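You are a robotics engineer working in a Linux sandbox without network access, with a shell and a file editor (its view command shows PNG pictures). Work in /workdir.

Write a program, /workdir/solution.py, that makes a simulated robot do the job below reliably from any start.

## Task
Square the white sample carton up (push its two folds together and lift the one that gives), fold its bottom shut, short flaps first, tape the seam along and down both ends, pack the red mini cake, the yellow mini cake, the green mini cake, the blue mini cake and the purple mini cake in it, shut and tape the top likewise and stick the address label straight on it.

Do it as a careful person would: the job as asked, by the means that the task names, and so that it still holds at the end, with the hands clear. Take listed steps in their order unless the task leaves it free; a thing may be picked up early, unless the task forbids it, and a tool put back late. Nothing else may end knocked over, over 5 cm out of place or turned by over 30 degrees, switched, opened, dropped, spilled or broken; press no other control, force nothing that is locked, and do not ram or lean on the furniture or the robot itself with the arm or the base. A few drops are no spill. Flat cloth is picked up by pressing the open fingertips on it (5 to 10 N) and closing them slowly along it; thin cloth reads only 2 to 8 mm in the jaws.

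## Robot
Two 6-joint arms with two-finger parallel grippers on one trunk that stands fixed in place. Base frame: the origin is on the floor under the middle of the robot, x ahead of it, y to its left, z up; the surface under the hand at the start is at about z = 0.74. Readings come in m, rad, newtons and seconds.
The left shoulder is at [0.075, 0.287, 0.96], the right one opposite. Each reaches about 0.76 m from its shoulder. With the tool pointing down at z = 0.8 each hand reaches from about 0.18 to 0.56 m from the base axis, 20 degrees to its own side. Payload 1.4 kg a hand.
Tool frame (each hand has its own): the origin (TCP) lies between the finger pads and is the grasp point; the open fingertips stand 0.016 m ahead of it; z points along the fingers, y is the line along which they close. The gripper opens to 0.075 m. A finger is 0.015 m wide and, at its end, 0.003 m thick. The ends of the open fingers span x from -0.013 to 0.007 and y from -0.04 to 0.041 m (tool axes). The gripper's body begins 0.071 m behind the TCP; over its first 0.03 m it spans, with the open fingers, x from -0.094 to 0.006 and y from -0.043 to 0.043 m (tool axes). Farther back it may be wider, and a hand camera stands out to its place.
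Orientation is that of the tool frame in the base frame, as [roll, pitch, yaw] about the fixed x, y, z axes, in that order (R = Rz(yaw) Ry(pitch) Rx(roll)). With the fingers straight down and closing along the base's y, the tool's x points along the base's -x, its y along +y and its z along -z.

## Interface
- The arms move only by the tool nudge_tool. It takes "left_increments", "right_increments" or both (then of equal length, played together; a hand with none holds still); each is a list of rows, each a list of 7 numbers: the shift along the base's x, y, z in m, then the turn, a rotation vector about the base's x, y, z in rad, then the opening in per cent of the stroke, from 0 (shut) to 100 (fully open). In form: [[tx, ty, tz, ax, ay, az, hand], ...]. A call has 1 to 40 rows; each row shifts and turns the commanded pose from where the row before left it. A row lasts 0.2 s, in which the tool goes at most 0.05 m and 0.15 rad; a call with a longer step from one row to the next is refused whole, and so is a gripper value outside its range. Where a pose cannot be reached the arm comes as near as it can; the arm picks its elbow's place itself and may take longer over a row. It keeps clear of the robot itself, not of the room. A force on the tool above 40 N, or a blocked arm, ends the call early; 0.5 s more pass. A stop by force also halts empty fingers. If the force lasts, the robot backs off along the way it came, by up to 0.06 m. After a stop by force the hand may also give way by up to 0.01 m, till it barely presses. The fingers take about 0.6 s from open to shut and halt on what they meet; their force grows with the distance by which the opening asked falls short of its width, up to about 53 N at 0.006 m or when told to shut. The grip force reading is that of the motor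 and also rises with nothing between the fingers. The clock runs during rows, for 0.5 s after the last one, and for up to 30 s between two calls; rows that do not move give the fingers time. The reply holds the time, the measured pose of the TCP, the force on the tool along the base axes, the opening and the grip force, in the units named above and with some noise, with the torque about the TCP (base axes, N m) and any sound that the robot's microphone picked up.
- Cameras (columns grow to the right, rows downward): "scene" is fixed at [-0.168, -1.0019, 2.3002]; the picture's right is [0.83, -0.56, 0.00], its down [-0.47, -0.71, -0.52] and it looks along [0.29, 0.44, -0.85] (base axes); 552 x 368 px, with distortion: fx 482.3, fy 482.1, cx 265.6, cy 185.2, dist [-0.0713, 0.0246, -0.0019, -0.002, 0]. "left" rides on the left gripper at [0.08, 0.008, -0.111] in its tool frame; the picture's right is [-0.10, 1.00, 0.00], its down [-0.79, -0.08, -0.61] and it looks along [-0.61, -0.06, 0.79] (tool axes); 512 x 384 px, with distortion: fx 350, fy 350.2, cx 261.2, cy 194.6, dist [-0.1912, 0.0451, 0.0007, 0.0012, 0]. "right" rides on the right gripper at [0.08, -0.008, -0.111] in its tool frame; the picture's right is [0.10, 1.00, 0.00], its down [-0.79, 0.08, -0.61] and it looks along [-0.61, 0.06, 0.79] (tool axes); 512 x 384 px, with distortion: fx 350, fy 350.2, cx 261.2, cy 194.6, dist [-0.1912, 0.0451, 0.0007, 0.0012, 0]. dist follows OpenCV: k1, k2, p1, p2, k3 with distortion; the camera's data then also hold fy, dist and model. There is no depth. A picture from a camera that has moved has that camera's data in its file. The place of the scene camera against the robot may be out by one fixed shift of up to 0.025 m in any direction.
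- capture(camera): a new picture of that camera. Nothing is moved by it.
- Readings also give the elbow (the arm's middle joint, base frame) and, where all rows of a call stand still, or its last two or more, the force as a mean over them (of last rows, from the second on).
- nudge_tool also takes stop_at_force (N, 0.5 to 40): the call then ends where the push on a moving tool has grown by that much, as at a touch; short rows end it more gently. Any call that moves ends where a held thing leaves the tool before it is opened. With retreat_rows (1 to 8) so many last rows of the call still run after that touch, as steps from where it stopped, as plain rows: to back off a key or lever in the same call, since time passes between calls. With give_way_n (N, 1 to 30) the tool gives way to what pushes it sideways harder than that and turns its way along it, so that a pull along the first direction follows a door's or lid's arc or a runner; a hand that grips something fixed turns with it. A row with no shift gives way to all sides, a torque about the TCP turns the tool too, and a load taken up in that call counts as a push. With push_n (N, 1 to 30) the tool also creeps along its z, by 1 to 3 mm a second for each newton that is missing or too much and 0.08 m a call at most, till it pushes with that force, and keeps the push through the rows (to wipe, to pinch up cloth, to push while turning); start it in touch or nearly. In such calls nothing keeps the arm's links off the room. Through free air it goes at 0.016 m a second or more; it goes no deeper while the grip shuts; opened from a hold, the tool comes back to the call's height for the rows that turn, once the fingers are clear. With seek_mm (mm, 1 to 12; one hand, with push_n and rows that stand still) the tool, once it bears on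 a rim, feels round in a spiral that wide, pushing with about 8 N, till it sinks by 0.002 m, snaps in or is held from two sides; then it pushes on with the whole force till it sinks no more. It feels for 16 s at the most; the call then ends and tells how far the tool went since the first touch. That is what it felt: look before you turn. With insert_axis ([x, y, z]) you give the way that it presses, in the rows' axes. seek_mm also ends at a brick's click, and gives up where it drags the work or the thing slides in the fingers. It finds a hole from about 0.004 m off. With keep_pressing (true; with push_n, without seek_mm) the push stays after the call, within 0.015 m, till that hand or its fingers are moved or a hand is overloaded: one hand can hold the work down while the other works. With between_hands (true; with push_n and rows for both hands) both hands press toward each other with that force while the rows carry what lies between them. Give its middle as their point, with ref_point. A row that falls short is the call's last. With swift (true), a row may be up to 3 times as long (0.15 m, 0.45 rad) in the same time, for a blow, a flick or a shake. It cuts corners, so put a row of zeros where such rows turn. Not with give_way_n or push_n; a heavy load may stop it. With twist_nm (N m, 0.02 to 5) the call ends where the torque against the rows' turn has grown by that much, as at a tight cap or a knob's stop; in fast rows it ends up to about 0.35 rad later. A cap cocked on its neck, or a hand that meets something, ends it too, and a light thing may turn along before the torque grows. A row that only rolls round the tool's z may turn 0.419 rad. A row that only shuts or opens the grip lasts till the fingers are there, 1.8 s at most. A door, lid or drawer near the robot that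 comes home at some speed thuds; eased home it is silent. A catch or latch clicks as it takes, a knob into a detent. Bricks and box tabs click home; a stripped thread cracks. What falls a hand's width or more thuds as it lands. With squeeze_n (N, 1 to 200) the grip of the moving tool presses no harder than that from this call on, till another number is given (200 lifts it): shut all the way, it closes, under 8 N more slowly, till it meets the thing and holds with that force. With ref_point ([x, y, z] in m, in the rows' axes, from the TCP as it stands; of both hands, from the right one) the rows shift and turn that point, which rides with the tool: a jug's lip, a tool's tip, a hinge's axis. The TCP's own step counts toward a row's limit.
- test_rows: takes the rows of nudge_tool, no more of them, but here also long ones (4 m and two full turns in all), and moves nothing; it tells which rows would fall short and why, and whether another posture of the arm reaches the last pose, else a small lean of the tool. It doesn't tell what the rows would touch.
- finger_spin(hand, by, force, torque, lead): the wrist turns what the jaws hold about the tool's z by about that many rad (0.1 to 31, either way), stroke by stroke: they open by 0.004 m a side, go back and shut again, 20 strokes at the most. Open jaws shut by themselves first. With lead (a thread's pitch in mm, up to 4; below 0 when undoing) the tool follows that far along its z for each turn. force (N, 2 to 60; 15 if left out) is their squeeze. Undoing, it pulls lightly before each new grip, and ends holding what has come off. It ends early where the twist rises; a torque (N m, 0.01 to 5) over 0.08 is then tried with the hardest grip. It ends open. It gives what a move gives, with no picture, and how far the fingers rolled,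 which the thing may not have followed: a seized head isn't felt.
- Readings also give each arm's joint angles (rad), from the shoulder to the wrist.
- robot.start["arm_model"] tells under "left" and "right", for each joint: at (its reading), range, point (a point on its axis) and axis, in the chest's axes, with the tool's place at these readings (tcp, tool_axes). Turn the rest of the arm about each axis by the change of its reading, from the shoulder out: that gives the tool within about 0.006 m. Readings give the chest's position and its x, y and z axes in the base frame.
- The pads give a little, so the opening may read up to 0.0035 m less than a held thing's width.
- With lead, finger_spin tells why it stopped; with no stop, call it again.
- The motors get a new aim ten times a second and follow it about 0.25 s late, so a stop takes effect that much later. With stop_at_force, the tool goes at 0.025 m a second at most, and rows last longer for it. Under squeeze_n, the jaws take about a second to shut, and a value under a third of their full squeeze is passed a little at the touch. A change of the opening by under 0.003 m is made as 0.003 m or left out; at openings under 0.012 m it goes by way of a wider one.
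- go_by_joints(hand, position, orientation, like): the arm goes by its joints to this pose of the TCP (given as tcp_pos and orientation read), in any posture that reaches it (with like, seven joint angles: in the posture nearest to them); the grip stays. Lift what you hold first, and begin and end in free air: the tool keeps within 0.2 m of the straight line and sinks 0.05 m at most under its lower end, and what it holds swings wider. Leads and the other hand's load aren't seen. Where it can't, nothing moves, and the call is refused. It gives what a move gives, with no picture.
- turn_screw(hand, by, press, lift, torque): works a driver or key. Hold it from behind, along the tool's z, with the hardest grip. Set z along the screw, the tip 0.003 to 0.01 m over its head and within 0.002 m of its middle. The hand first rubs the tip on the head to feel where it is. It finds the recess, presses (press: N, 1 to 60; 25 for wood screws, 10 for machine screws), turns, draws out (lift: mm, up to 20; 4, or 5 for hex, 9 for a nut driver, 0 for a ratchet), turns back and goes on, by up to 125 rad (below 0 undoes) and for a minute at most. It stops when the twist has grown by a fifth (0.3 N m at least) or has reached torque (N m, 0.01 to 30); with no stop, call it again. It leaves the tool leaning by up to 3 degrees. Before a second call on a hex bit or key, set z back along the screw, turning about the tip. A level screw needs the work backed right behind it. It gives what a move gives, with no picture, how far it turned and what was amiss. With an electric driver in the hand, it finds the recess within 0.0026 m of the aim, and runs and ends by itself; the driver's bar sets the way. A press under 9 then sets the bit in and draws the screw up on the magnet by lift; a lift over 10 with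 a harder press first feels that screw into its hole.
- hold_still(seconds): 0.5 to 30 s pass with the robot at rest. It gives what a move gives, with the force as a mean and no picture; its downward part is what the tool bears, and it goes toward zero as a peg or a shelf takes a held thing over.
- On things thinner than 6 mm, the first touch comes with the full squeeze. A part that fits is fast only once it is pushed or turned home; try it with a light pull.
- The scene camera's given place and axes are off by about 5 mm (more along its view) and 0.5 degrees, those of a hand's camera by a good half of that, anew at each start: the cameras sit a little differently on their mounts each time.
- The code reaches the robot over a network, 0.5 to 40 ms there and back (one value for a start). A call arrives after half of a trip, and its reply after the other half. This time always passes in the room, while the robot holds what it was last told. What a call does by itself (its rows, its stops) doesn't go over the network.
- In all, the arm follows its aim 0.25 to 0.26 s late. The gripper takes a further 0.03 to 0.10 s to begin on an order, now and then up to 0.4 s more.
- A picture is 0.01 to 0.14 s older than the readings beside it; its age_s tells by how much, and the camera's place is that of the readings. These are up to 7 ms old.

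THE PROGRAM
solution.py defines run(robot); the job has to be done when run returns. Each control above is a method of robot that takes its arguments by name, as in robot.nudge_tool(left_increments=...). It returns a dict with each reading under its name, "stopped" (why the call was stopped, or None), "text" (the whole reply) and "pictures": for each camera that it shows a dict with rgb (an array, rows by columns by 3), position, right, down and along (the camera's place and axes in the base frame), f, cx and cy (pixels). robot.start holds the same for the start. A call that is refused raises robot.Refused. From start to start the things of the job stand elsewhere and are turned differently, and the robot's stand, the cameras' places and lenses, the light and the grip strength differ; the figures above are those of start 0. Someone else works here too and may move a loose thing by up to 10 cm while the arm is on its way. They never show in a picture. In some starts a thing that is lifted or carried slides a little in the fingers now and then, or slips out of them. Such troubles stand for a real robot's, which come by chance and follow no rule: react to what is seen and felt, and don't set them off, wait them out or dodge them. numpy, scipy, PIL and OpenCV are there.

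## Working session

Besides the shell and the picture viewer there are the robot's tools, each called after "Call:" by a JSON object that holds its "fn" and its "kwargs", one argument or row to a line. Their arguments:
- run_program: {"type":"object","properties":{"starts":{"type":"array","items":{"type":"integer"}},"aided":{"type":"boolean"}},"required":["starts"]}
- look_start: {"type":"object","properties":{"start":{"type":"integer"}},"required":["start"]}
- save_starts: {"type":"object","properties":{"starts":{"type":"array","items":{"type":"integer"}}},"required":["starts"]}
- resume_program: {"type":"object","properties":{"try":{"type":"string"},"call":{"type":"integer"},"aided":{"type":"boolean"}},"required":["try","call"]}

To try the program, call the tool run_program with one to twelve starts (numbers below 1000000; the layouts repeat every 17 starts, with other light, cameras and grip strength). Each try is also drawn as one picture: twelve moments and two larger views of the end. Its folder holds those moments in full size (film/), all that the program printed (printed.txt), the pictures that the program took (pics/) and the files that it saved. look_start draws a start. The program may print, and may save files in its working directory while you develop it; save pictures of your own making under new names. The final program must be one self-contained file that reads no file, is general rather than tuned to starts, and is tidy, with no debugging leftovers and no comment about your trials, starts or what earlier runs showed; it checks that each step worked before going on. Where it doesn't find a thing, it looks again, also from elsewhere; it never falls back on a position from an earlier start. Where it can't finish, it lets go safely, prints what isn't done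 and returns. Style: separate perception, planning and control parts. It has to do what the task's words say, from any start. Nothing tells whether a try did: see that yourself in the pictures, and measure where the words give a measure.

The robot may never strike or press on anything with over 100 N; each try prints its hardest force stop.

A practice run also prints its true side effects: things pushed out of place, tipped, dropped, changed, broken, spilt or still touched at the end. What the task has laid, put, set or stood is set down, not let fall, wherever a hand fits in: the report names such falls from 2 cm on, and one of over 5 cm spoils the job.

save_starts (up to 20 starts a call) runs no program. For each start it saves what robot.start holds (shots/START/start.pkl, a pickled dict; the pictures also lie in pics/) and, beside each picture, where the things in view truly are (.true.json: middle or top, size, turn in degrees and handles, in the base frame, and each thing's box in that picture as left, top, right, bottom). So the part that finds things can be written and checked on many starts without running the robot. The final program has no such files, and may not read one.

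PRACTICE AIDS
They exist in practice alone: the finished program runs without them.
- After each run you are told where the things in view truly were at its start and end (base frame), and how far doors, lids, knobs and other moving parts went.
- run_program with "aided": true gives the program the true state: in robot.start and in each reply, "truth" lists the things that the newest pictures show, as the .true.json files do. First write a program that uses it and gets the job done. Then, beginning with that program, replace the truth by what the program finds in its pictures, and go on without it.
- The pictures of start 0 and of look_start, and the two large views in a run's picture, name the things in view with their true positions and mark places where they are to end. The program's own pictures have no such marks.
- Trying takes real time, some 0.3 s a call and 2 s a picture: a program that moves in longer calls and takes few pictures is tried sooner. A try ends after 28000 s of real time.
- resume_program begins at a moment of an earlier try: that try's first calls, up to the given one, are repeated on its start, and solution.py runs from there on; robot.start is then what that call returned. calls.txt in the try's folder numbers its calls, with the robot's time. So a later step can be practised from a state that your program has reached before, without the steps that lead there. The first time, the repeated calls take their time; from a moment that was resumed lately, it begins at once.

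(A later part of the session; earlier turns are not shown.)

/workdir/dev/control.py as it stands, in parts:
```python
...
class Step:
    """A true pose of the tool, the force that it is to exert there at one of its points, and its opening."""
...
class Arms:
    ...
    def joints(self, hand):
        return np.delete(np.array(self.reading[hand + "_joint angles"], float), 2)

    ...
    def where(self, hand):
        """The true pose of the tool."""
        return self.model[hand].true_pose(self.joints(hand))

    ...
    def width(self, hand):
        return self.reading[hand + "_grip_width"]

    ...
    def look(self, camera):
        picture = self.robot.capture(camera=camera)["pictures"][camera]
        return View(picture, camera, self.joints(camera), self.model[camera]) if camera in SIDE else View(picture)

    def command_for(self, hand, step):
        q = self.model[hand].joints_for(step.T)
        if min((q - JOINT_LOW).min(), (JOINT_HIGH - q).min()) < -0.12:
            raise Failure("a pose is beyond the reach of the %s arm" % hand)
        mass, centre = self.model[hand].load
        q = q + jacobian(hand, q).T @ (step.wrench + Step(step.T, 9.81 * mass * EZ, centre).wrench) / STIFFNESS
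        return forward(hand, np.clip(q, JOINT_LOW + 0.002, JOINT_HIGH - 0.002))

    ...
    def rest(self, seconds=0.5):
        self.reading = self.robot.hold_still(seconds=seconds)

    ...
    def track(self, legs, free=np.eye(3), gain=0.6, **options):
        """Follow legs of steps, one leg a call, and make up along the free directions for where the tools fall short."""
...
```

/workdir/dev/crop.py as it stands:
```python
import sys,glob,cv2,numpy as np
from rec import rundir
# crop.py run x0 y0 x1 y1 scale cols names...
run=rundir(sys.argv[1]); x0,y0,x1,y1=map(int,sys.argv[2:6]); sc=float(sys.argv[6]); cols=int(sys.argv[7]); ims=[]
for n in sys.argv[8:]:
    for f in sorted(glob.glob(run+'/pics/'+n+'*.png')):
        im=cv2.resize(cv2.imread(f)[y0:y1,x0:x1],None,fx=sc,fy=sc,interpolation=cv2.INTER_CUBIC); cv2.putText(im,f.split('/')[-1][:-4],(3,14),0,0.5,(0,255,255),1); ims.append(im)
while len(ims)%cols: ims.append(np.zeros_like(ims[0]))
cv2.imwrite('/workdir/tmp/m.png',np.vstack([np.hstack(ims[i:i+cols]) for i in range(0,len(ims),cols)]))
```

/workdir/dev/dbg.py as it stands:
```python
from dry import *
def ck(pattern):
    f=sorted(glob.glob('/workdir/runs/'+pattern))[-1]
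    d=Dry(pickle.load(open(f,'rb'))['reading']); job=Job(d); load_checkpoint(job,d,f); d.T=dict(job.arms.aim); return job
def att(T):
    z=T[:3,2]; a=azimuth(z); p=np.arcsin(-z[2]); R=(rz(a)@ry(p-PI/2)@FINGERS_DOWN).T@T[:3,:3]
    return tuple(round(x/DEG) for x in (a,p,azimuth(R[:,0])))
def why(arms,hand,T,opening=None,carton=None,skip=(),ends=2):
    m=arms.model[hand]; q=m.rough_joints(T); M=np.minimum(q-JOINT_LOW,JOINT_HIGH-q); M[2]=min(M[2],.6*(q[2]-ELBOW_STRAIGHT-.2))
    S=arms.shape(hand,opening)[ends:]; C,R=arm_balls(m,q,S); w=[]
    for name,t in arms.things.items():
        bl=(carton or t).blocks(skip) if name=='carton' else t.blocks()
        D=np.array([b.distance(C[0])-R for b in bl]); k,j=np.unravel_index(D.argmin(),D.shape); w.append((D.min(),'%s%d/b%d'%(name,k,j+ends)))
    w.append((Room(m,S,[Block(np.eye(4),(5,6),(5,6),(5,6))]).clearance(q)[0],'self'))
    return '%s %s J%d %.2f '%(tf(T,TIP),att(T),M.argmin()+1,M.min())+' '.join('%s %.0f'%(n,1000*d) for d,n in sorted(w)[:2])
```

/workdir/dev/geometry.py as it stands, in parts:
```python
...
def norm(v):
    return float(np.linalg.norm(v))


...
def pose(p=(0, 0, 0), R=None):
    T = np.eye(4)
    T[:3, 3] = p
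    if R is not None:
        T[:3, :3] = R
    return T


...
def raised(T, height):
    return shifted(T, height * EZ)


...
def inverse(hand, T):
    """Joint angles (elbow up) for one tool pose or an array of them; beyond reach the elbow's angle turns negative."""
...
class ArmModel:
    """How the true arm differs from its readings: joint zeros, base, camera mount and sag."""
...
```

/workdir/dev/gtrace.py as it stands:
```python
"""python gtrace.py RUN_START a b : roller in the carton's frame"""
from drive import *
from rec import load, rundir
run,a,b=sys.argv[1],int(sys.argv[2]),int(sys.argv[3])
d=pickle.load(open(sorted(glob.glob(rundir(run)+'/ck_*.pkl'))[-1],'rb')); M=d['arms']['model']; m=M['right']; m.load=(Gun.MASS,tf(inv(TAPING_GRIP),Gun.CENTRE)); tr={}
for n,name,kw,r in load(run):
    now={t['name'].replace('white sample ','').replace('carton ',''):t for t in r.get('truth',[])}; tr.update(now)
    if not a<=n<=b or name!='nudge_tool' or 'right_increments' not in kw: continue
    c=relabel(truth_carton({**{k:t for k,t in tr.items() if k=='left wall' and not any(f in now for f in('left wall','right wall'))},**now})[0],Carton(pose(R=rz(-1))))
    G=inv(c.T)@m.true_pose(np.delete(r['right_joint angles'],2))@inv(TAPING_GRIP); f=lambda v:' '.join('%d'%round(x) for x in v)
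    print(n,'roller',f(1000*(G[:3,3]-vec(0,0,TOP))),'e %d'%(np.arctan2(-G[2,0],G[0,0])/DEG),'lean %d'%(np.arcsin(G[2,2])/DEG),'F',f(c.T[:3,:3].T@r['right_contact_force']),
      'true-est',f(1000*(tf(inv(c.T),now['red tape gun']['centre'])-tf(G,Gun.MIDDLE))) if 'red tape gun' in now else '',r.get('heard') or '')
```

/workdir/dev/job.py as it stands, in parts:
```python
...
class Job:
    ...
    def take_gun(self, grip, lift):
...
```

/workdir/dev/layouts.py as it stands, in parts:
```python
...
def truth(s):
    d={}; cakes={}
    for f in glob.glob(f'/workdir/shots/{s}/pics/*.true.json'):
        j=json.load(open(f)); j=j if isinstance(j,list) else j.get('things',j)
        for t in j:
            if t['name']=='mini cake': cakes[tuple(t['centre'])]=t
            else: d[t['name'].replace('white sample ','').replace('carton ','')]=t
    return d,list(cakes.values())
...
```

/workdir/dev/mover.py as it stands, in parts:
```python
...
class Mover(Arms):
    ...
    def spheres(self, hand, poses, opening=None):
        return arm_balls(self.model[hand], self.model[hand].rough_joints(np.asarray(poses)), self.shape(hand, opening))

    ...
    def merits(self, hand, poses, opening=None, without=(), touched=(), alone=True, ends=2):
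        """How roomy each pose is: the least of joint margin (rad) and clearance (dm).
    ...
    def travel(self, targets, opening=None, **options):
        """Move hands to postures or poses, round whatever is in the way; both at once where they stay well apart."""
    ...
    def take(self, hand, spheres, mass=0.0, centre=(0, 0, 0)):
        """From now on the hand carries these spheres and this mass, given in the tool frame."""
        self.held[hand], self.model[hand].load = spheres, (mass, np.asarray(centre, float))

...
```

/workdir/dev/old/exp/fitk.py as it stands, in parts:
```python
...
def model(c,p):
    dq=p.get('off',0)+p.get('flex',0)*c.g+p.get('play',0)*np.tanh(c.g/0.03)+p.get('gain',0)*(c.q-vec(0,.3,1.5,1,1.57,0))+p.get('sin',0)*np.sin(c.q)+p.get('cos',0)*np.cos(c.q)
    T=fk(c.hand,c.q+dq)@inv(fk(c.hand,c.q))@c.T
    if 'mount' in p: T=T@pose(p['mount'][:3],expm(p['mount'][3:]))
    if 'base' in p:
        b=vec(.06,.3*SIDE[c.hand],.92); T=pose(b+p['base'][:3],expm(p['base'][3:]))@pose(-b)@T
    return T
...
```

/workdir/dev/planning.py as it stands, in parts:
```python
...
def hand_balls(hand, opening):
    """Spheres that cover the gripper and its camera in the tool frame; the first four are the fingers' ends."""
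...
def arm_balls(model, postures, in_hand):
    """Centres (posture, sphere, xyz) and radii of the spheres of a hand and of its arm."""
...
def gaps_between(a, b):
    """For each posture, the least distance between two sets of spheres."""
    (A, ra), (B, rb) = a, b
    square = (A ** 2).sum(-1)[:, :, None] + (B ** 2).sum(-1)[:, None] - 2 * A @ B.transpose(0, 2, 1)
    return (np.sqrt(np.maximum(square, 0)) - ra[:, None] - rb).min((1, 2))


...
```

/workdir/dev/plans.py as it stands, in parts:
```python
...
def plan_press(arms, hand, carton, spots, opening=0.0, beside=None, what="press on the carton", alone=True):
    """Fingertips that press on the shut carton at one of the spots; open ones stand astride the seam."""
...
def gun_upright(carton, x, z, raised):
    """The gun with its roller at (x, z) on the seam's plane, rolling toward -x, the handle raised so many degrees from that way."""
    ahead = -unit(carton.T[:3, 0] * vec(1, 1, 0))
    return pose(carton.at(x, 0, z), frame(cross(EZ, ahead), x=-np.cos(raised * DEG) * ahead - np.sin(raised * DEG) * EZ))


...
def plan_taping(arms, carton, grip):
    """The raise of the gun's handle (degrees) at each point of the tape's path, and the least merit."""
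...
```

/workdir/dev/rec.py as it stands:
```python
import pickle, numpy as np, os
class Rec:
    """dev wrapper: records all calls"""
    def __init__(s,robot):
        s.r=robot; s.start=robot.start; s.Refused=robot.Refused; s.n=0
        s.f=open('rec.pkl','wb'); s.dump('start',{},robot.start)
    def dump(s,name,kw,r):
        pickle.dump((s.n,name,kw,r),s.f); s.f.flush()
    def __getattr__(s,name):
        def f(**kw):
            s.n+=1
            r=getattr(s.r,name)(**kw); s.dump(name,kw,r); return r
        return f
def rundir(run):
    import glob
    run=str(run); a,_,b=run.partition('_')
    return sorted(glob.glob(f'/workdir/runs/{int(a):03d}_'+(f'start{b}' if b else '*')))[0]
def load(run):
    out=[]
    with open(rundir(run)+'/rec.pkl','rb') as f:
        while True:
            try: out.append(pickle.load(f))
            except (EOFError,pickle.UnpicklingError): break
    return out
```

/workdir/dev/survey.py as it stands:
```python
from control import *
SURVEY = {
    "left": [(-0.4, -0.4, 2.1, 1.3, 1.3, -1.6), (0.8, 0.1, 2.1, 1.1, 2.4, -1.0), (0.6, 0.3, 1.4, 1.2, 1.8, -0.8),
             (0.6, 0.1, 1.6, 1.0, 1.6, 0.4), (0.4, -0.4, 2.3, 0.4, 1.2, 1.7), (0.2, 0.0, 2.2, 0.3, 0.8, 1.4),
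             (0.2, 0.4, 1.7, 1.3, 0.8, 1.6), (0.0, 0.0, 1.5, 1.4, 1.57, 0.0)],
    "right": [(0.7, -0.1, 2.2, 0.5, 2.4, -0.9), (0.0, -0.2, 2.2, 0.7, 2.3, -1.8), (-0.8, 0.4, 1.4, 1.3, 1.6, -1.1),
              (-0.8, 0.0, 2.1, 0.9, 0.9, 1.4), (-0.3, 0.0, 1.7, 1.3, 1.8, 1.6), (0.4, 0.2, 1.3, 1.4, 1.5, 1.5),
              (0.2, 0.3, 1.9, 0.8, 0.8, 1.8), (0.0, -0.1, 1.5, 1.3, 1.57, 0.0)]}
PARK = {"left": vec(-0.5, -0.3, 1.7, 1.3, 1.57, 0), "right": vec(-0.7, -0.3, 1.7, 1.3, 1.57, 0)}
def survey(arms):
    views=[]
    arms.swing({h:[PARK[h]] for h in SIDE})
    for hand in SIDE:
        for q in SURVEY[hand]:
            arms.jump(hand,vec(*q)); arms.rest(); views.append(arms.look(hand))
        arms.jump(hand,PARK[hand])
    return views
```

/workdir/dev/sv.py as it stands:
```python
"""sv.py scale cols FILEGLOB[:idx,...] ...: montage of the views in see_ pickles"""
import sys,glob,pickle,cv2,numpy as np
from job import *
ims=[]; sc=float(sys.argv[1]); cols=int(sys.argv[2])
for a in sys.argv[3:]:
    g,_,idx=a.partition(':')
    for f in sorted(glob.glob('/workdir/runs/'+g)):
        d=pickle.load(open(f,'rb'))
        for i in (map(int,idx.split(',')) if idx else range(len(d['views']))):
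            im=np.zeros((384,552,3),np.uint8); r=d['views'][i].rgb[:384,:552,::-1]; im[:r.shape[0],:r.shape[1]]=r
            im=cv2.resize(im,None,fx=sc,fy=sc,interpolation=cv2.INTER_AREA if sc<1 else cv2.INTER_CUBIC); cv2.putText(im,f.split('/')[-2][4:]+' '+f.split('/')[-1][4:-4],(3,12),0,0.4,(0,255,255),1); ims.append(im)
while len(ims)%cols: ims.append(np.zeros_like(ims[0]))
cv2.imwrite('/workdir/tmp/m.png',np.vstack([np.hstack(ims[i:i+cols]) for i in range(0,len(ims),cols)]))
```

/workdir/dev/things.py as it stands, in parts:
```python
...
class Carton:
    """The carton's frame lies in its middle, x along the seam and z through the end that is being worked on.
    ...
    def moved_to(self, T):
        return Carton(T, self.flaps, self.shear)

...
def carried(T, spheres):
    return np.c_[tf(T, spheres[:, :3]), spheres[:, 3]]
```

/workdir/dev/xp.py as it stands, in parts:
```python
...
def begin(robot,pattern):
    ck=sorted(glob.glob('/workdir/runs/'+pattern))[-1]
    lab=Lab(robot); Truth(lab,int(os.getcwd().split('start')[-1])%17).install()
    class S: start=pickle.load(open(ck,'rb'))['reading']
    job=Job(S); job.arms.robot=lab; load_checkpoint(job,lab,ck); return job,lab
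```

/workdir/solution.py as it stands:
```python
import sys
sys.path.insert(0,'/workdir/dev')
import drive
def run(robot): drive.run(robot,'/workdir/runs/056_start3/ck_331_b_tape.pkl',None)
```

View /workdir/tmp/m.png

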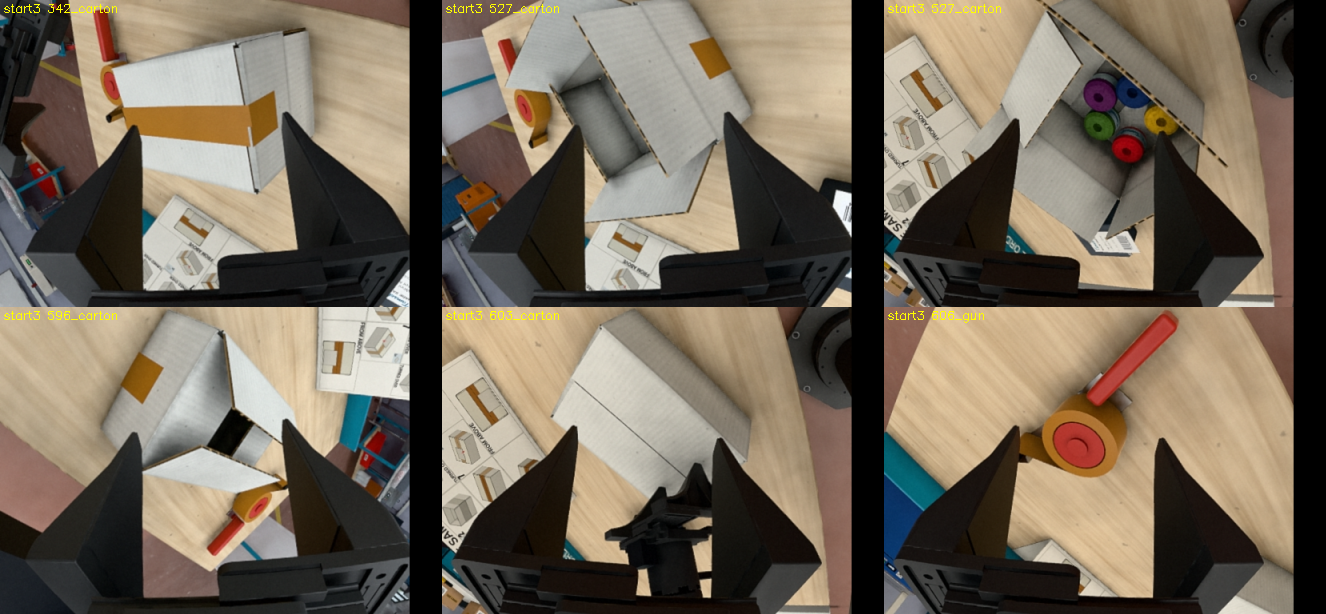

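```bash
cd /workdir/dev && cat xp.py lab.py | cut -c1-220; cat > x4.py <<'E'
from xp import *
def run(robot):
    job,lab=begin(robot,'056_start3/ck_331*'); arms=job.arms; c0=job.carton
    hold=plan_press(arms,"left",c0,[(-0.075,0)],STROKE,alone=False)
    arms.travel({"right":PARK["right"]}); arms.travel({"left":raised(hold,0.04)},STROKE); job.go("left",hold,Step(hold,-16*EZ),speed=.04)
    carton=c0.moved_to(c0.T@pose((0,-.056,0))); R=carton.T[:3,:3]
    raises,merit=plan_taping(arms,carton,TAPING_GRIP); job.take_gun(TAPING_GRIP,.06); grip=job.gun_grip; roller=inv(grip)[:3,3]
    def step(x,z,r,fx=0.,fz=0.): return Step(gun_upright(carton,x,z,r)@grip,R@vec(fx,0,fz),roller)
    def go(*a):
        s=step(*a); p=R.T@s.wrench[:3]; arms.track([{"right":[s]}],R.T[np.abs(p)<1.2],speed=.05)
    arms.travel({"right":step(WALL_RUN+.035,TOP-.055,115).T},speed=.15,turn=.5)
    go(WALL_RUN+.035,TOP-.055,115); go(WALL_RUN+.005,TOP-.055,115); go(WALL_RUN,TOP-.055,115,-4.5); arms.look('scene'); arms.rest(1); arms.look('scene')
    for z in (.048,.04,.03,.02):
        go(WALL_RUN,TOP-z,115,-4.5,1); arms.look('scene')
E
printf "import sys\nsys.path.insert(0,'/workdir/dev')\nfrom x4 import run\n" > ../solution.py; python -c "import x4"
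```

```text
from dbg import *
def begin(robot,pattern):
    ck=sorted(glob.glob('/workdir/runs/'+pattern))[-1]
    lab=Lab(robot); Truth(lab,int(os.getcwd().split('start')[-1])%17).install()
    class S: start=pickle.load(open(ck,'rb'))['reading']
    job=Job(S); job.arms.robot=lab; load_checkpoint(job,lab,ck); return job,lab
"""dev harness: recording, truth, checkpoints"""
import pickle, json, os, sys, traceback
from survey import *
from rec import Rec, rundir, load
np.set_printoptions(precision=3,suppress=True,linewidth=200)
LOG=[None]
def log(*a):
    if LOG[0] is None: LOG[0]=open('log.txt','w')
    print(*a,file=LOG[0],flush=True)
class Lab(Rec):
    def __init__(s,robot):
        s.truth={}; s.cakes=[]; s.all_cakes={}; super().__init__(robot)
    def dump(s,name,kw,r):
        super().dump(name,kw,r)
        for l in r.get('text','').split('\n'):
            if l and not l.startswith(('left_','right_','time','chest','taken','stops so far')) and 'joints allow' not in l: log('TEXT',s.n,l)
        ck=[t for t in r.get('truth',[]) if t['name']=='mini cake']
        if ck: s.cakes=ck
        s.all_cakes.update({tuple(np.round(t['centre'],2)):t for t in ck})
        for t in r.get('truth',[]): t['n']=s.n
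        if r.get('heard'): log('HEARD',s.n,r['heard'])
        s.now={t['name'].replace('white sample ','').replace('carton ',''):t for t in r.get('truth',[])}
        s.truth.update(s.now)
    def angles(s):
        return ' '.join('%s=%.1f'%(''.join(w[0] if w!='back' else 'k' for w in k.split()),t['now']) for k,t in sorted(s.now.items()) if 'now' in t and (t['now']!=0 or 'wall' in k))
    def state(s):
        c=s.now.get('carton',{})
        return '[%d] %s %s yaw %s tilt %s'%(s.n,s.angles(),c.get('centre'),c.get('yaw'),c.get('tilt'))
def save(name,arms,**extra):
    r=arms.robot
    pickle.dump(dict(n=r.n,model=arms.model,aim=arms.aim,goal=arms.goal,truth=r.truth,cakes=r.cakes,reading={k:v for k,v in arms.reading.items() if k!='pictures'},extra=extra),open('ck_%s.pkl'%name,'wb'))
    print('ck',name,r.n); log('ck',name,r.n)
def restore(robot,run,name):
    r=Lab(robot)
    if name=='survey':
        a=Arms(r); v,sc,m=pickle.load(open(rundir(run)+'/survey.pkl','rb')); a.aim={h:forward(h,PARK[h]) for h in SIDE}; a.adopt(m); r.n=51
        for _,_,_,x in load(run)[:53]:
            r.truth.update({t['name'].replace('white sample ','').replace('carton ',''):t for t in x.get('truth',[])})
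        return r,a,{}
    d=pickle.load(open(rundir(run)+'/ck_%s.pkl'%name,'rb'))
    class Stub: start=d['reading']
    a=Arms(Stub); a.robot=r; a.model,a.aim,a.goal=d['model'],d['aim'],d['goal']; r.n=d['n']; r.truth={**d['truth'],**r.truth}; r.cakes=d['cakes']
    return r,a,d['extra']
def tip(T): return tf(T,TIP)
def camera_pose(arms,hand,eye,target,up):
    """tool pose that puts the camera at eye looking at target"""
    s=SIDE[hand]; C=pose((.08,.008*s,-.111),frame(vec(-.61,-.06*s,.79),x=vec(-.1*s,1,0)))
    return pose(eye,frame(np.asarray(target)-eye,y=up))@inv(C)
def aim_camera(arms,hand,eye,target):
    c=[camera_pose(arms,hand,np.asarray(eye,float),np.asarray(target,float),expm(unit(np.asarray(target)-eye)*a)@vec(.3,.2,1)) for a in np.arange(0,6.28,.2)]
    T=max(c,key=arms.model[hand].margin); return T,arms.model[hand].margin(T)
def shot(arms,hand,eye,target,views):
    T,m=aim_camera(arms,hand,eye,target)
    if m<.02: log('no view',eye,m); return
    arms.jump(hand,arms.model[hand].joints_for(T)); arms.rest(); views.append(arms.look(hand)); pickle.dump(views,open('views.pkl','wb'))
```

Call:
{"fn": "resume_program", "kwargs": {
  "try": "056_start3",
  "call": 331,
  "aided": true
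}}

```text
start 3: the program ran to its end; ended at 575 s after 26 calls; force stops 0; side effects: so carton back bottom is still touched; so carton front bottom is still touched; so gun is still touched; picture: runs/063_start3/film.png
truly, at the start (base frame, m): white sample carton middle [0.372, -0.214, 0.742], turned -88.0 degrees; mini cake middle [0.294, 0.19, 0.76], turned 18.0 degrees; white sample carton inside top [0.327, -0.216, 0.828], turned -88.0 degrees; mini cake middle [0.327, 0.031, 0.76], turned -106.0 degrees; mini cake middle [0.42, -0.016, 0.76], turned -171.0 degrees; mini cake middle [0.541, -0.087, 0.76], turned 9.0 degrees; mini cake middle [0.376, 0.221, 0.76], turned -108.0 degrees; address label middle [0.537, 0.071, 0.815], turned -88.0 degrees; white sample carton left bottom flap middle [0.28, -0.183, 0.749], turned to 0.0 degrees (shut 90.0, open 0.0); white sample carton left wall middle [0.37, -0.179, 0.749], turned to 2.0 degrees (shut 90.0, open 0.0); white sample carton front bottom flap middle [0.278, -0.218, 0.742], turned to 0.0 degrees (shut 90.0, open 0.0); white sample carton left top flap middle [0.46, -0.175, 0.749], turned to 0.0 degrees (shut 90.0, open 0.0); white sample carton front top flap middle [0.465, -0.21, 0.742], turned to 0.0 degrees (shut 90.0, open 0.0); white sample carton back bottom flap middle [0.285, -0.388, 0.752], turned to 0.0 degrees (shut 90.0, open 0.0); white sample carton back wall middle [0.379, -0.384, 0.752], turned to 178.0 degrees (shut 90.0, open 0.0); white sample carton right bottom flap middle [0.29, -0.423, 0.745], turned to -0.0 degrees (shut 90.0, open 0.0)
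truly, at the end (base frame, m): white sample carton middle [0.361, -0.283, 0.876], turned -61.0 degrees; mini cake middle [0.294, 0.19, 0.76], turned 18.0 degrees; white sample carton inside top [0.437, -0.241, 0.921], turned -61.0 degrees; mini cake middle [0.327, 0.031, 0.76], turned -106.0 degrees; mini cake middle [0.42, 0.05, 0.76], turned 174.0 degrees; mini cake middle [0.546, -0.051, 0.76], turned 9.0 degrees; mini cake middle [0.376, 0.221, 0.76], turned -108.0 degrees; address label middle [0.537, 0.071, 0.815], turned -88.0 degrees; white sample carton left bottom flap middle [0.4, -0.175, 0.923], turned to 90.0 degrees (shut 90.0, open 0.0); white sample carton left wall middle [0.38, -0.137, 0.876], turned to 87.9 degrees (shut 90.0, open 0.0); red tape gun middle [0.505, -0.483, 1.013], turned 120.0 degrees; white sample carton front bottom flap middle [0.399, -0.262, 0.927], turned to 90.3 degrees (shut 90.0, open 0.0); white sample carton back bottom flap middle [0.478, -0.225, 0.927], turned to 90.3 degrees (shut 90.0, open 0.0); white sample carton back wall middle [0.516, -0.204, 0.876], turned to 92.1 degrees (shut 90.0, open 0.0); white sample carton left top flap middle [0.381, -0.137, 0.787], turned to 0.8 degrees (shut 90.0, open 0.0); white sample carton right bottom flap middle [0.478, -0.312, 0.921], turned to 92.6 degrees (shut 90.0, open 0.0)
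truly, parts that move: white sample carton left bottom flap turns from 90 (shut) to 0 (open) degrees: 0 at the start, 0 to 90 on the way, 90 at the end; white sample carton left wall turns from 90 (shut) to 0 (open) degrees: 2 at the start, 2 to 87.9 on the way, 87.9 at the end; white sample carton front bottom flap turns from 90 (shut) to 0 (open) degrees: 0 at the start, 0 to 90.3 on the way, 90.3 at the end; white sample carton left top flap turns from 90 (shut) to 0 (open) degrees: 0 at the start, 0 to 0.8 on the way, 0.8 at the end; white sample carton front top flap turns from 90 (shut) to 0 (open) degrees: 0 at the start, 0 to 0 on the way, 0 at the end; white sample carton back bottom flap turns from 90 (shut) to 0 (open) degrees: 0 at the start, 0 to 90.3 on the way, 90.3 at the end; white sample carton back wall turns from 90 (shut) to 0 (open) degrees: 178 at the start, 92.1 to 178 on the way, 92.1 at the end; white sample carton right bottom flap turns from 90 (shut) to 0 (open) degrees: -0 at the start, -0 to 92.6 on the way, 92.6 at the end
```

```bash
cd /workdir/dev && grep HEARD ../runs/063_start3/log.txt; ./py gtrace.py 63_3 344 358; f=$(ls ../runs/063_start3/pics/*scene.png | tail -6 | xargs -n1 basename | sed 's/.png//'); python crop.py 63_3 240 130 350 240 4 3 $f
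```

```text
Traceback (most recent call last):
  File "/workdir/dev/gtrace.py", line 5, in <module>
    d=pickle.load(open(sorted(glob.glob(rundir(run)+'/ck_*.pkl'))[-1],'rb')); M=d['arms']['model']; m=M['right']; m.load=(Gun.MASS,tf(inv(TAPING_GRIP),Gun.CENTRE)); tr={}
                       ~~~~~~~~~~~~~~~~~~~~~~~~~~~~~~~~~~~~~~~~~~^^^^
IndexError: list index out of range
```

View /workdir/tmp/m.png

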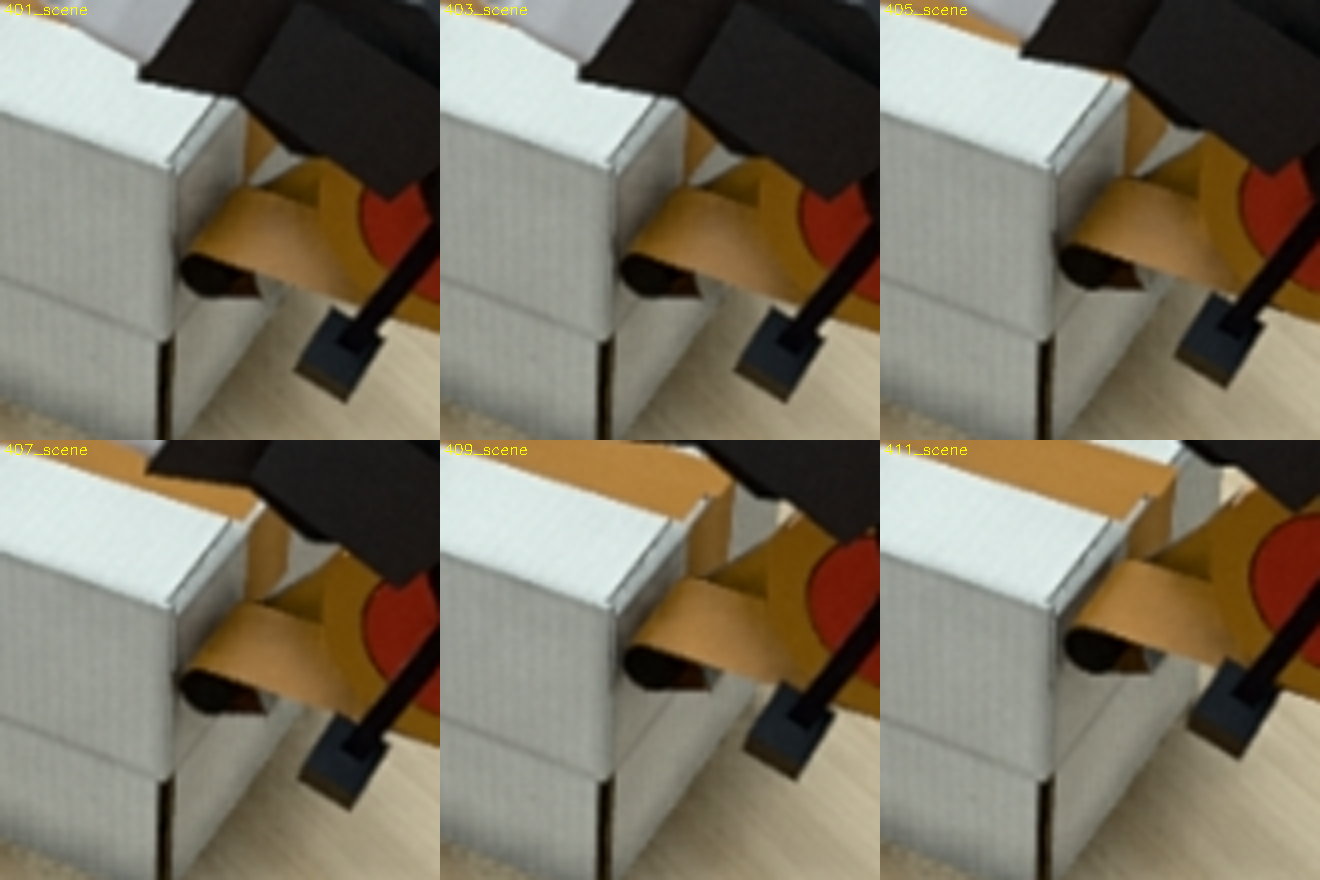

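```bash
cd /workdir/dev
cat dbg.py; cat > /tmp/a.py <<'E'
from dbg import *
job=ck('062_start3/ck_630*'); a=job.arms
for nm,f in (('meas',lambda h:a.joints(h)),('aim',lambda h:inverse(h,a.aim[h]))):
  S={h:arm_balls(ArmModel(h),f(h),hand_balls(h,a.width(h))) for h in SIDE}
  D=np.linalg.norm(S['left'][0][0][:,None]-S['right'][0][0],axis=2)-S['left'][1][:,None]-S['right'][1]
  print(nm,[(tuple(map(int,np.unravel_index(k,D.shape))),round(D.flat[k],3)) for k in np.argsort(D.ravel())[:5]],D.shape)
for h in SIDE: print(h,a.joints(h),inverse(h,a.aim[h]),att(a.where(h)))
E
./py /tmp/a.py
```

```text
from dry import *
def ck(pattern):
    f=sorted(glob.glob('/workdir/runs/'+pattern))[-1]
    d=Dry(pickle.load(open(f,'rb'))['reading']); job=Job(d); load_checkpoint(job,d,f); d.T=dict(job.arms.aim); return job
def att(T):
    z=T[:3,2]; a=azimuth(z); p=np.arcsin(-z[2]); R=(rz(a)@ry(p-PI/2)@FINGERS_DOWN).T@T[:3,:3]
    return tuple(round(x/DEG) for x in (a,p,azimuth(R[:,0])))
def why(arms,hand,T,opening=None,carton=None,skip=(),ends=2):
    m=arms.model[hand]; q=m.rough_joints(T); M=np.minimum(q-JOINT_LOW,JOINT_HIGH-q); M[2]=min(M[2],.6*(q[2]-ELBOW_STRAIGHT-.2))
    S=arms.shape(hand,opening)[ends:]; C,R=arm_balls(m,q,S); w=[]
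    for name,t in arms.things.items():
        bl=(carton or t).blocks(skip) if name=='carton' else t.blocks()
        D=np.array([b.distance(C[0])-R for b in bl]); k,j=np.unravel_index(D.argmin(),D.shape); w.append((D.min(),'%s%d/b%d'%(name,k,j+ends)))
    w.append((Room(m,S,[Block(np.eye(4),(5,6),(5,6),(5,6))]).clearance(q)[0],'self'))
    return '%s %s J%d %.2f '%(tf(T,TIP),att(T),M.argmin()+1,M.min())+' '.join('%s %.0f'%(n,1000*d) for d,n in sorted(w)[:2])
meas [((31, 0), (0.041)), ((32, 0), (0.042)), ((32, 2), (0.046)), ((32, 1), (0.046)), ((31, 1), (0.047))] (39, 39)
aim [((32, 1), (0.019)), ((33, 1), (0.022)), ((33, 3), (0.026)), ((32, 0), (0.027)), ((32, 3), (0.029))] (39, 39)
left [0.672 0.965 1.096 0.403 0.937 0.171] [0.673 1.068 1.173 0.543 1.065 0.133] (-91, 42, -52)
right [ 1.103 -0.103  2.468 -0.565  2.368 -0.632] [ 1.129 -0.075  2.456 -0.636  2.404 -0.669] (18, 9, -45)
```

```bash
cd /workdir/dev && cat > /tmp/a.py <<'E'
from dbg import *
for pat in ('062_start3/ck_630*','054_start3/ck_281*'):
  job=ck(pat); arms=job.arms; c0=job.carton; grip=TAPING_GRIP
  arms.take("right", carried(inv(grip), Gun.BALLS), Gun.MASS, tf(inv(grip), Gun.CENTRE)); arms.things.pop('gun',0)
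  for yaw,x,y in ((-66,.436,-.243),(-60,.43,-.24),(-54,.43,-.24),(-48,.43,-.24),(-60,.43,-.27),(-54,.43,-.27),(-54,.46,-.24)):
    carton=c0.moved_to(pose((x,y,c0.T[2,3]),rz(yaw*DEG)))
    raises,merit=plan_taping(arms,carton,grip)
    P=[gun_upright(carton,x,z,r)@grip for (x,z,*_),r in zip(TAPE_PATH,raises)][HAND_OVER:]+[gun_upright(carton,-WALL_RUN,TAPE_PATH[-1][1],r)@grip for r in (42,50,56,62)]+[gun_upright(carton,-WALL_RUN-.025,TAPE_PATH[-1][1],42)@grip]
    C,R=arms.spheres('right',P); out=[]
    for infl in (0,.025,.04):
      R2=R+infl; R2[29:29+len(Gun.BALLS)]-=infl
      try: hold=plan_press(arms,'left',carton,[(-0.097, 0.046), (-0.08, 0.054), (-0.055, 0.066)],0,(C,R2))
      except Failure: out.append('none'); continue
      q=inverse('left',arms.command_for('left',Step(hold,-17*EZ))); A=arm_balls(arms.model['left'],q,hand_balls('left',0)); keep=np.r_[0:29,29+len(Gun.BALLS):len(R)]
      g=min(gaps_between(A,(c[None,keep],R[keep]))[0] for c in C); g2=min(gaps_between(arms.spheres('left',hold,0),(c[None],R))[0] for c in C)
      out.append('%s %s cmd %.0f gun %.0f'%(att(hold),tf(inv(carton.T),tf(hold,TIP))[:1],g*1000,g2*1000))
    print(yaw,x,y,'%.2f'%merit,' | '.join(out))
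E
./py /tmp/a.py
```

```text
-66 0.436 -0.243 0.10 (-90, 40, -50) [-0.08] cmd 27 gun 12 | (-90, 40, -50) [-0.08] cmd 27 gun 12 | (-105, 40, -25) [-0.097] cmd 30 gun 11
-60 0.43 -0.24 0.18 (-90, 40, -50) [-0.08] cmd 49 gun 25 | (-90, 40, -50) [-0.08] cmd 49 gun 25 | (-90, 40, -50) [-0.055] cmd 51 gun 35
-54 0.43 -0.24 0.13 (-90, 40, -25) [-0.055] cmd 62 gun 34 | (-90, 40, -25) [-0.055] cmd 62 gun 34 | (-90, 40, -25) [-0.055] cmd 62 gun 34
-48 0.43 -0.24 0.08 (-75, 50, -50) [-0.055] cmd 58 gun 27 | (-90, 50, -50) [-0.08] cmd 72 gun 25 | (-90, 50, -50) [-0.08] cmd 72 gun 25
-60 0.43 -0.27 -0.11 (-90, 40, -50) [-0.08] cmd 49 gun 25 | (-90, 40, -50) [-0.08] cmd 49 gun 25 | (-105, 40, -25) [-0.097] cmd 49 gun 14
-54 0.43 -0.27 -0.12 (-90, 40, -50) [-0.08] cmd 69 gun 26 | (-90, 40, -50) [-0.08] cmd 69 gun 26 | (-90, 40, -50) [-0.08] cmd 69 gun 26
-54 0.46 -0.24 0.06 (-90, 40, -50) [-0.08] cmd 60 gun 26 | (-90, 40, -50) [-0.08] cmd 60 gun 26 | (-90, 40, -50) [-0.08] cmd 60 gun 26
-66 0.436 -0.243 0.24 none | none | none
-60 0.43 -0.24 0.24 (-90, 40, -50) [-0.08] cmd 42 gun 22 | (-90, 40, -50) [-0.08] cmd 42 gun 22 | (-90, 40, -50) [-0.08] cmd 42 gun 22
-54 0.43 -0.24 0.16 (-90, 40, -25) [-0.08] cmd 53 gun 25 | (-90, 40, -25) [-0.08] cmd 53 gun 25 | (-90, 40, -50) [-0.08] cmd 62 gun 26
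-48 0.43 -0.24 0.09 (-75, 40, -50) [-0.055] cmd 64 gun 31 | (-75, 40, -50) [-0.055] cmd 64 gun 31 | (-90, 40, -50) [-0.08] cmd 81 gun 26
-60 0.43 -0.27 0.24 (-90, 40, -50) [-0.097] cmd 36 gun 14 | (-90, 40, -50) [-0.097] cmd 36 gun 14 | (-75, 40, -50) [-0.055] cmd 34 gun 1
-54 0.43 -0.27 0.21 (-75, 40, -50) [-0.055] cmd 55 gun 16 | (-75, 40, -50) [-0.055] cmd 55 gun 16 | (-75, 40, -50) [-0.055] cmd 55 gun 16
-54 0.46 -0.24 0.22 (-90, 40, -50) [-0.097] cmd 51 gun 15 | (-90, 40, -50) [-0.097] cmd 51 gun 15 | (-75, 40, -50) [-0.055] cmd 47 gun 16
```

```bash
cd /workdir/dev && cat > /tmp/a.py <<'E'
from dbg import *
for pat in ('062_start3/ck_630*','054_start3/ck_281*'):
  job=ck(pat); arms=job.arms; c0=job.carton; grip=TAPING_GRIP
  arms.take("right", carried(inv(grip), Gun.BALLS), Gun.MASS, tf(inv(grip), Gun.CENTRE)); arms.things.pop('gun',0); arms.things.pop('bench'); arms.things.pop('feeder')
  for y in (-.18,-.2,-.22,-.24,-.26,-.28):
    print(y,' '.join('%5.2f'%plan_taping(arms,c0.moved_to(pose((x,y,c0.T[2,3]),rz(-56*DEG))),grip)[1] for x in (.39,.41,.43,.45,.47,.49)))
  for x,y in ((.43,-.27),(.39,-.2),(.49,-.2)):
    carton=c0.moved_to(pose((x,y,c0.T[2,3]),rz(-56*DEG))); raises,merit=plan_taping(arms,carton,grip)
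    P=[gun_upright(carton,x,z,r)@grip for (x,z,*_),r in zip(TAPE_PATH,raises)]; m=arms.merits('right',P,.022,('carton',),ends=0); k=m.argmin(); print(k,raises[k],why(arms,'right',P[k],.022,Carton(pose((5,5,5)))))
import json
for s in range(17):
  t=[t for f in glob.glob('/workdir/shots/%d/pics/*.true.json'%s) for t in json.load(open(f))] if 0 else None
print(glob.glob('/workdir/shots/3/*')+glob.glob('/workdir/shots/3/pics/*'))
E
./py /tmp/a.py; cat layouts.py | cut -c1-200
```

```text
-0.18 -0.18  0.00  0.14  0.23  0.23  0.23
-0.2 -0.18  0.02  0.17  0.23  0.23  0.19
-0.22 -0.18  0.02  0.17  0.23  0.14  0.03
-0.24 -0.18  0.02  0.14  0.11 -0.03 -0.11
-0.26 -0.17  0.03 -0.04 -0.09 -0.15 -0.24
-0.28 -0.08 -0.09 -0.19 -0.24 -0.18 -0.24
18 30 [ 0.293 -0.026  0.899] (24, 6, -61) J4 0.16 yellow0/b30 -12 trunk0/b14 17
16 30 [0.253 0.044 0.937] (24, 6, -61) J5 0.42 trunk1/b23 -17 table0/b29 61
18 30 [0.353 0.044 0.899] (24, 6, -61) J4 0.32 red0/b30 19 table0/b29 23
-0.18 -0.18  0.02  0.15  0.24  0.24  0.24
-0.2 -0.18  0.02  0.18  0.24  0.24  0.24
-0.22 -0.18  0.02  0.22  0.24  0.24  0.21
-0.24 -0.18  0.02  0.22  0.24  0.24  0.10
-0.26 -0.17  0.03  0.23  0.24  0.14 -0.34
-0.28 -0.08  0.08  0.24  0.14 -0.33 -0.40
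17 30 [ 0.293 -0.026  1.002] (24, 6, -61) J3 0.41 trunk1/b23 24 self 117
18 30 [0.253 0.044 0.983] (24, 6, -61) J5 0.43 trunk1/b23 -17 yellow0/b29 102
0 115 [ 0.664 -0.417  1.027] (39, 11, 25) J3 0.29 table0/b29 119 trunk0/b58 130
['/workdir/shots/3/start.pkl', '/workdir/shots/3/pics', '/workdir/shots/3/pics/000_scene.png', '/workdir/shots/3/pics/000_left.json', '/workdir/shots/3/pics/000_left.png', '/workdir/shots/3/pics/000_scene.json', '/workdir/shots/3/pics/000_scene.true.json', '/workdir/shots/3/pics/000_right.true.json', '/workdir/shots/3/pics/000_right.png', '/workdir/shots/3/pics/000_left.true.json', '/workdir/shots/3/pics/000_right.json']
from lab import *
import glob
def truth(s):
    d={}; cakes={}
    for f in glob.glob(f'/workdir/shots/{s}/pics/*.true.json'):
        j=json.load(open(f)); j=j if isinstance(j,list) else j.get('things',j)
        for t in j:
            if t['name']=='mini cake': cakes[tuple(t['centre'])]=t
            else: d[t['name'].replace('white sample ','').replace('carton ','')]=t
    return d,list(cakes.values())
if __name__=='__main__':
  ims=[]
  for s in range(17):
    st=pickle.load(open(f'/workdir/shots/{s}/start.pkl','rb')); v=View(st['pictures']['scene'])
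    step=.004; g=plane_grid(pose((0,0,.745)),(0,1.0),(-.9,.5),step); im=v.sample(v.rgb,v.project(g)).copy()
    px=lambda p:(int((p[1]+.9)/step),int(p[0]/step))
    d,ck=truth(s)
    for k in np.arange(0,1,.1): cv2.line(im,px((k,-.9)),px((k,-.87)),(0,0,0)); cv2.line(im,px((k,-.01)),px((k,.01)),(0,0,0))
    for n in ('label feeder','red tape gun','carton'):
        if n in d:
            t=d[n]; a=heading(t['yaw']*DEG); b=cross(EZ,a); c=vec(*t['centre']); L,W=t['size'][:2]
            if n=='carton': c=c+.085*a; L,W=.41,.27
            cv2.polylines(im,[np.array([px(c+i*L/2*a+j*W/2*b) for i,j in ((1,1),(1,-1),(-1,-1),(-1,1))])],1,(255,0,255))
    for t in ck: cv2.circle(im,px(t['centre']),7,(0,0,255))
    for y in (.3,-.3): cv2.circle(im,px((.06,y)),5,(0,255,0),-1)
    im=im[::-1,::-1,::-1].copy(); cv2.putText(im,str(s),(3,16),0,.6,(0,255,255),2); ims.append(im)
  ims+=[ims[0]*0]*3
  cv2.imwrite('../tmp/m.png',np.vstack([np.hstack(ims[i:i+5]) for i in range(0,20,5)]))
```

```bash
cd /workdir/dev && cat > /tmp/a.py <<'E'
from layouts import *
for s in range(17):
    d,ck=truth(s); f=lambda n:'%s %4.0f'%(np.round(d[n]['centre'][:2],2),d[n]['yaw']) if n in d else '-'
    print(s,'feeder',f('label feeder'),'label',f('address label'),'leaf',f('leaflet'),'gun',f('red tape gun'),'carton',f('carton'),len(ck))
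E
./py /tmp/a.py; python layouts.py; ls ../shots | tr '\n' ' '
```

```text
0 feeder [ 0.58 -0.05] -113 label [ 0.56 -0.04] -113 leaf - gun - carton [ 0.35 -0.23] -110 5
1 feeder - label [0.71 0.  ]  -69 leaf - gun - carton - 5
2 feeder - label [0.6  0.06] -105 leaf - gun - carton [ 0.43 -0.16]  -62 5
3 feeder - label [0.54 0.07]  -88 leaf - gun - carton [ 0.37 -0.21]  -88 5
4 feeder - label [0.61 0.07]  -92 leaf - gun - carton [ 0.49 -0.23]  -90 5
5 feeder - label [ 0.67 -0.01]  -82 leaf - gun - carton [ 0.55 -0.25] -110 5
6 feeder [0.56 0.11]  -96 label [0.54 0.12]  -96 leaf - gun [ 0.36 -0.56]    4 carton [ 0.38 -0.14]  -96 5
7 feeder - label [0.63 0.08]  -91 leaf - gun - carton - 5
8 feeder - label [0.58 0.02] -122 leaf - gun - carton [ 0.4  -0.34] -112 5
9 feeder [0.59 0.14]  -62 label [0.57 0.13]  -62 leaf - gun - carton [ 0.41 -0.24]  -82 5
10 feeder - label [0.56 0.04] -101 leaf - gun - carton [ 0.43 -0.29]  -46 5
11 feeder - label [0.66 0.  ] -111 leaf - gun - carton [ 0.56 -0.27] -117 5
12 feeder - label [ 0.6  -0.07]  -95 leaf - gun - carton [ 0.45 -0.32]  -95 5
13 feeder - label [0.6  0.18]  -66 leaf - gun - carton [ 0.47 -0.19]  -48 5
14 feeder - label [0.69 0.16]  -47 leaf - gun - carton [ 0.5  -0.12]  -71 5
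15 feeder [0.49 0.17]  -81 label [0.46 0.17]  -81 leaf - gun - carton [ 0.31 -0.2 ]  -97 5
16 feeder [0.61 0.04]  -69 label [0.59 0.03]  -69 leaf - gun - carton [ 0.49 -0.29]  -87 5
0 1 10 11 12 13 14 15 16 2 3 4 5 6 7 8 9 
```

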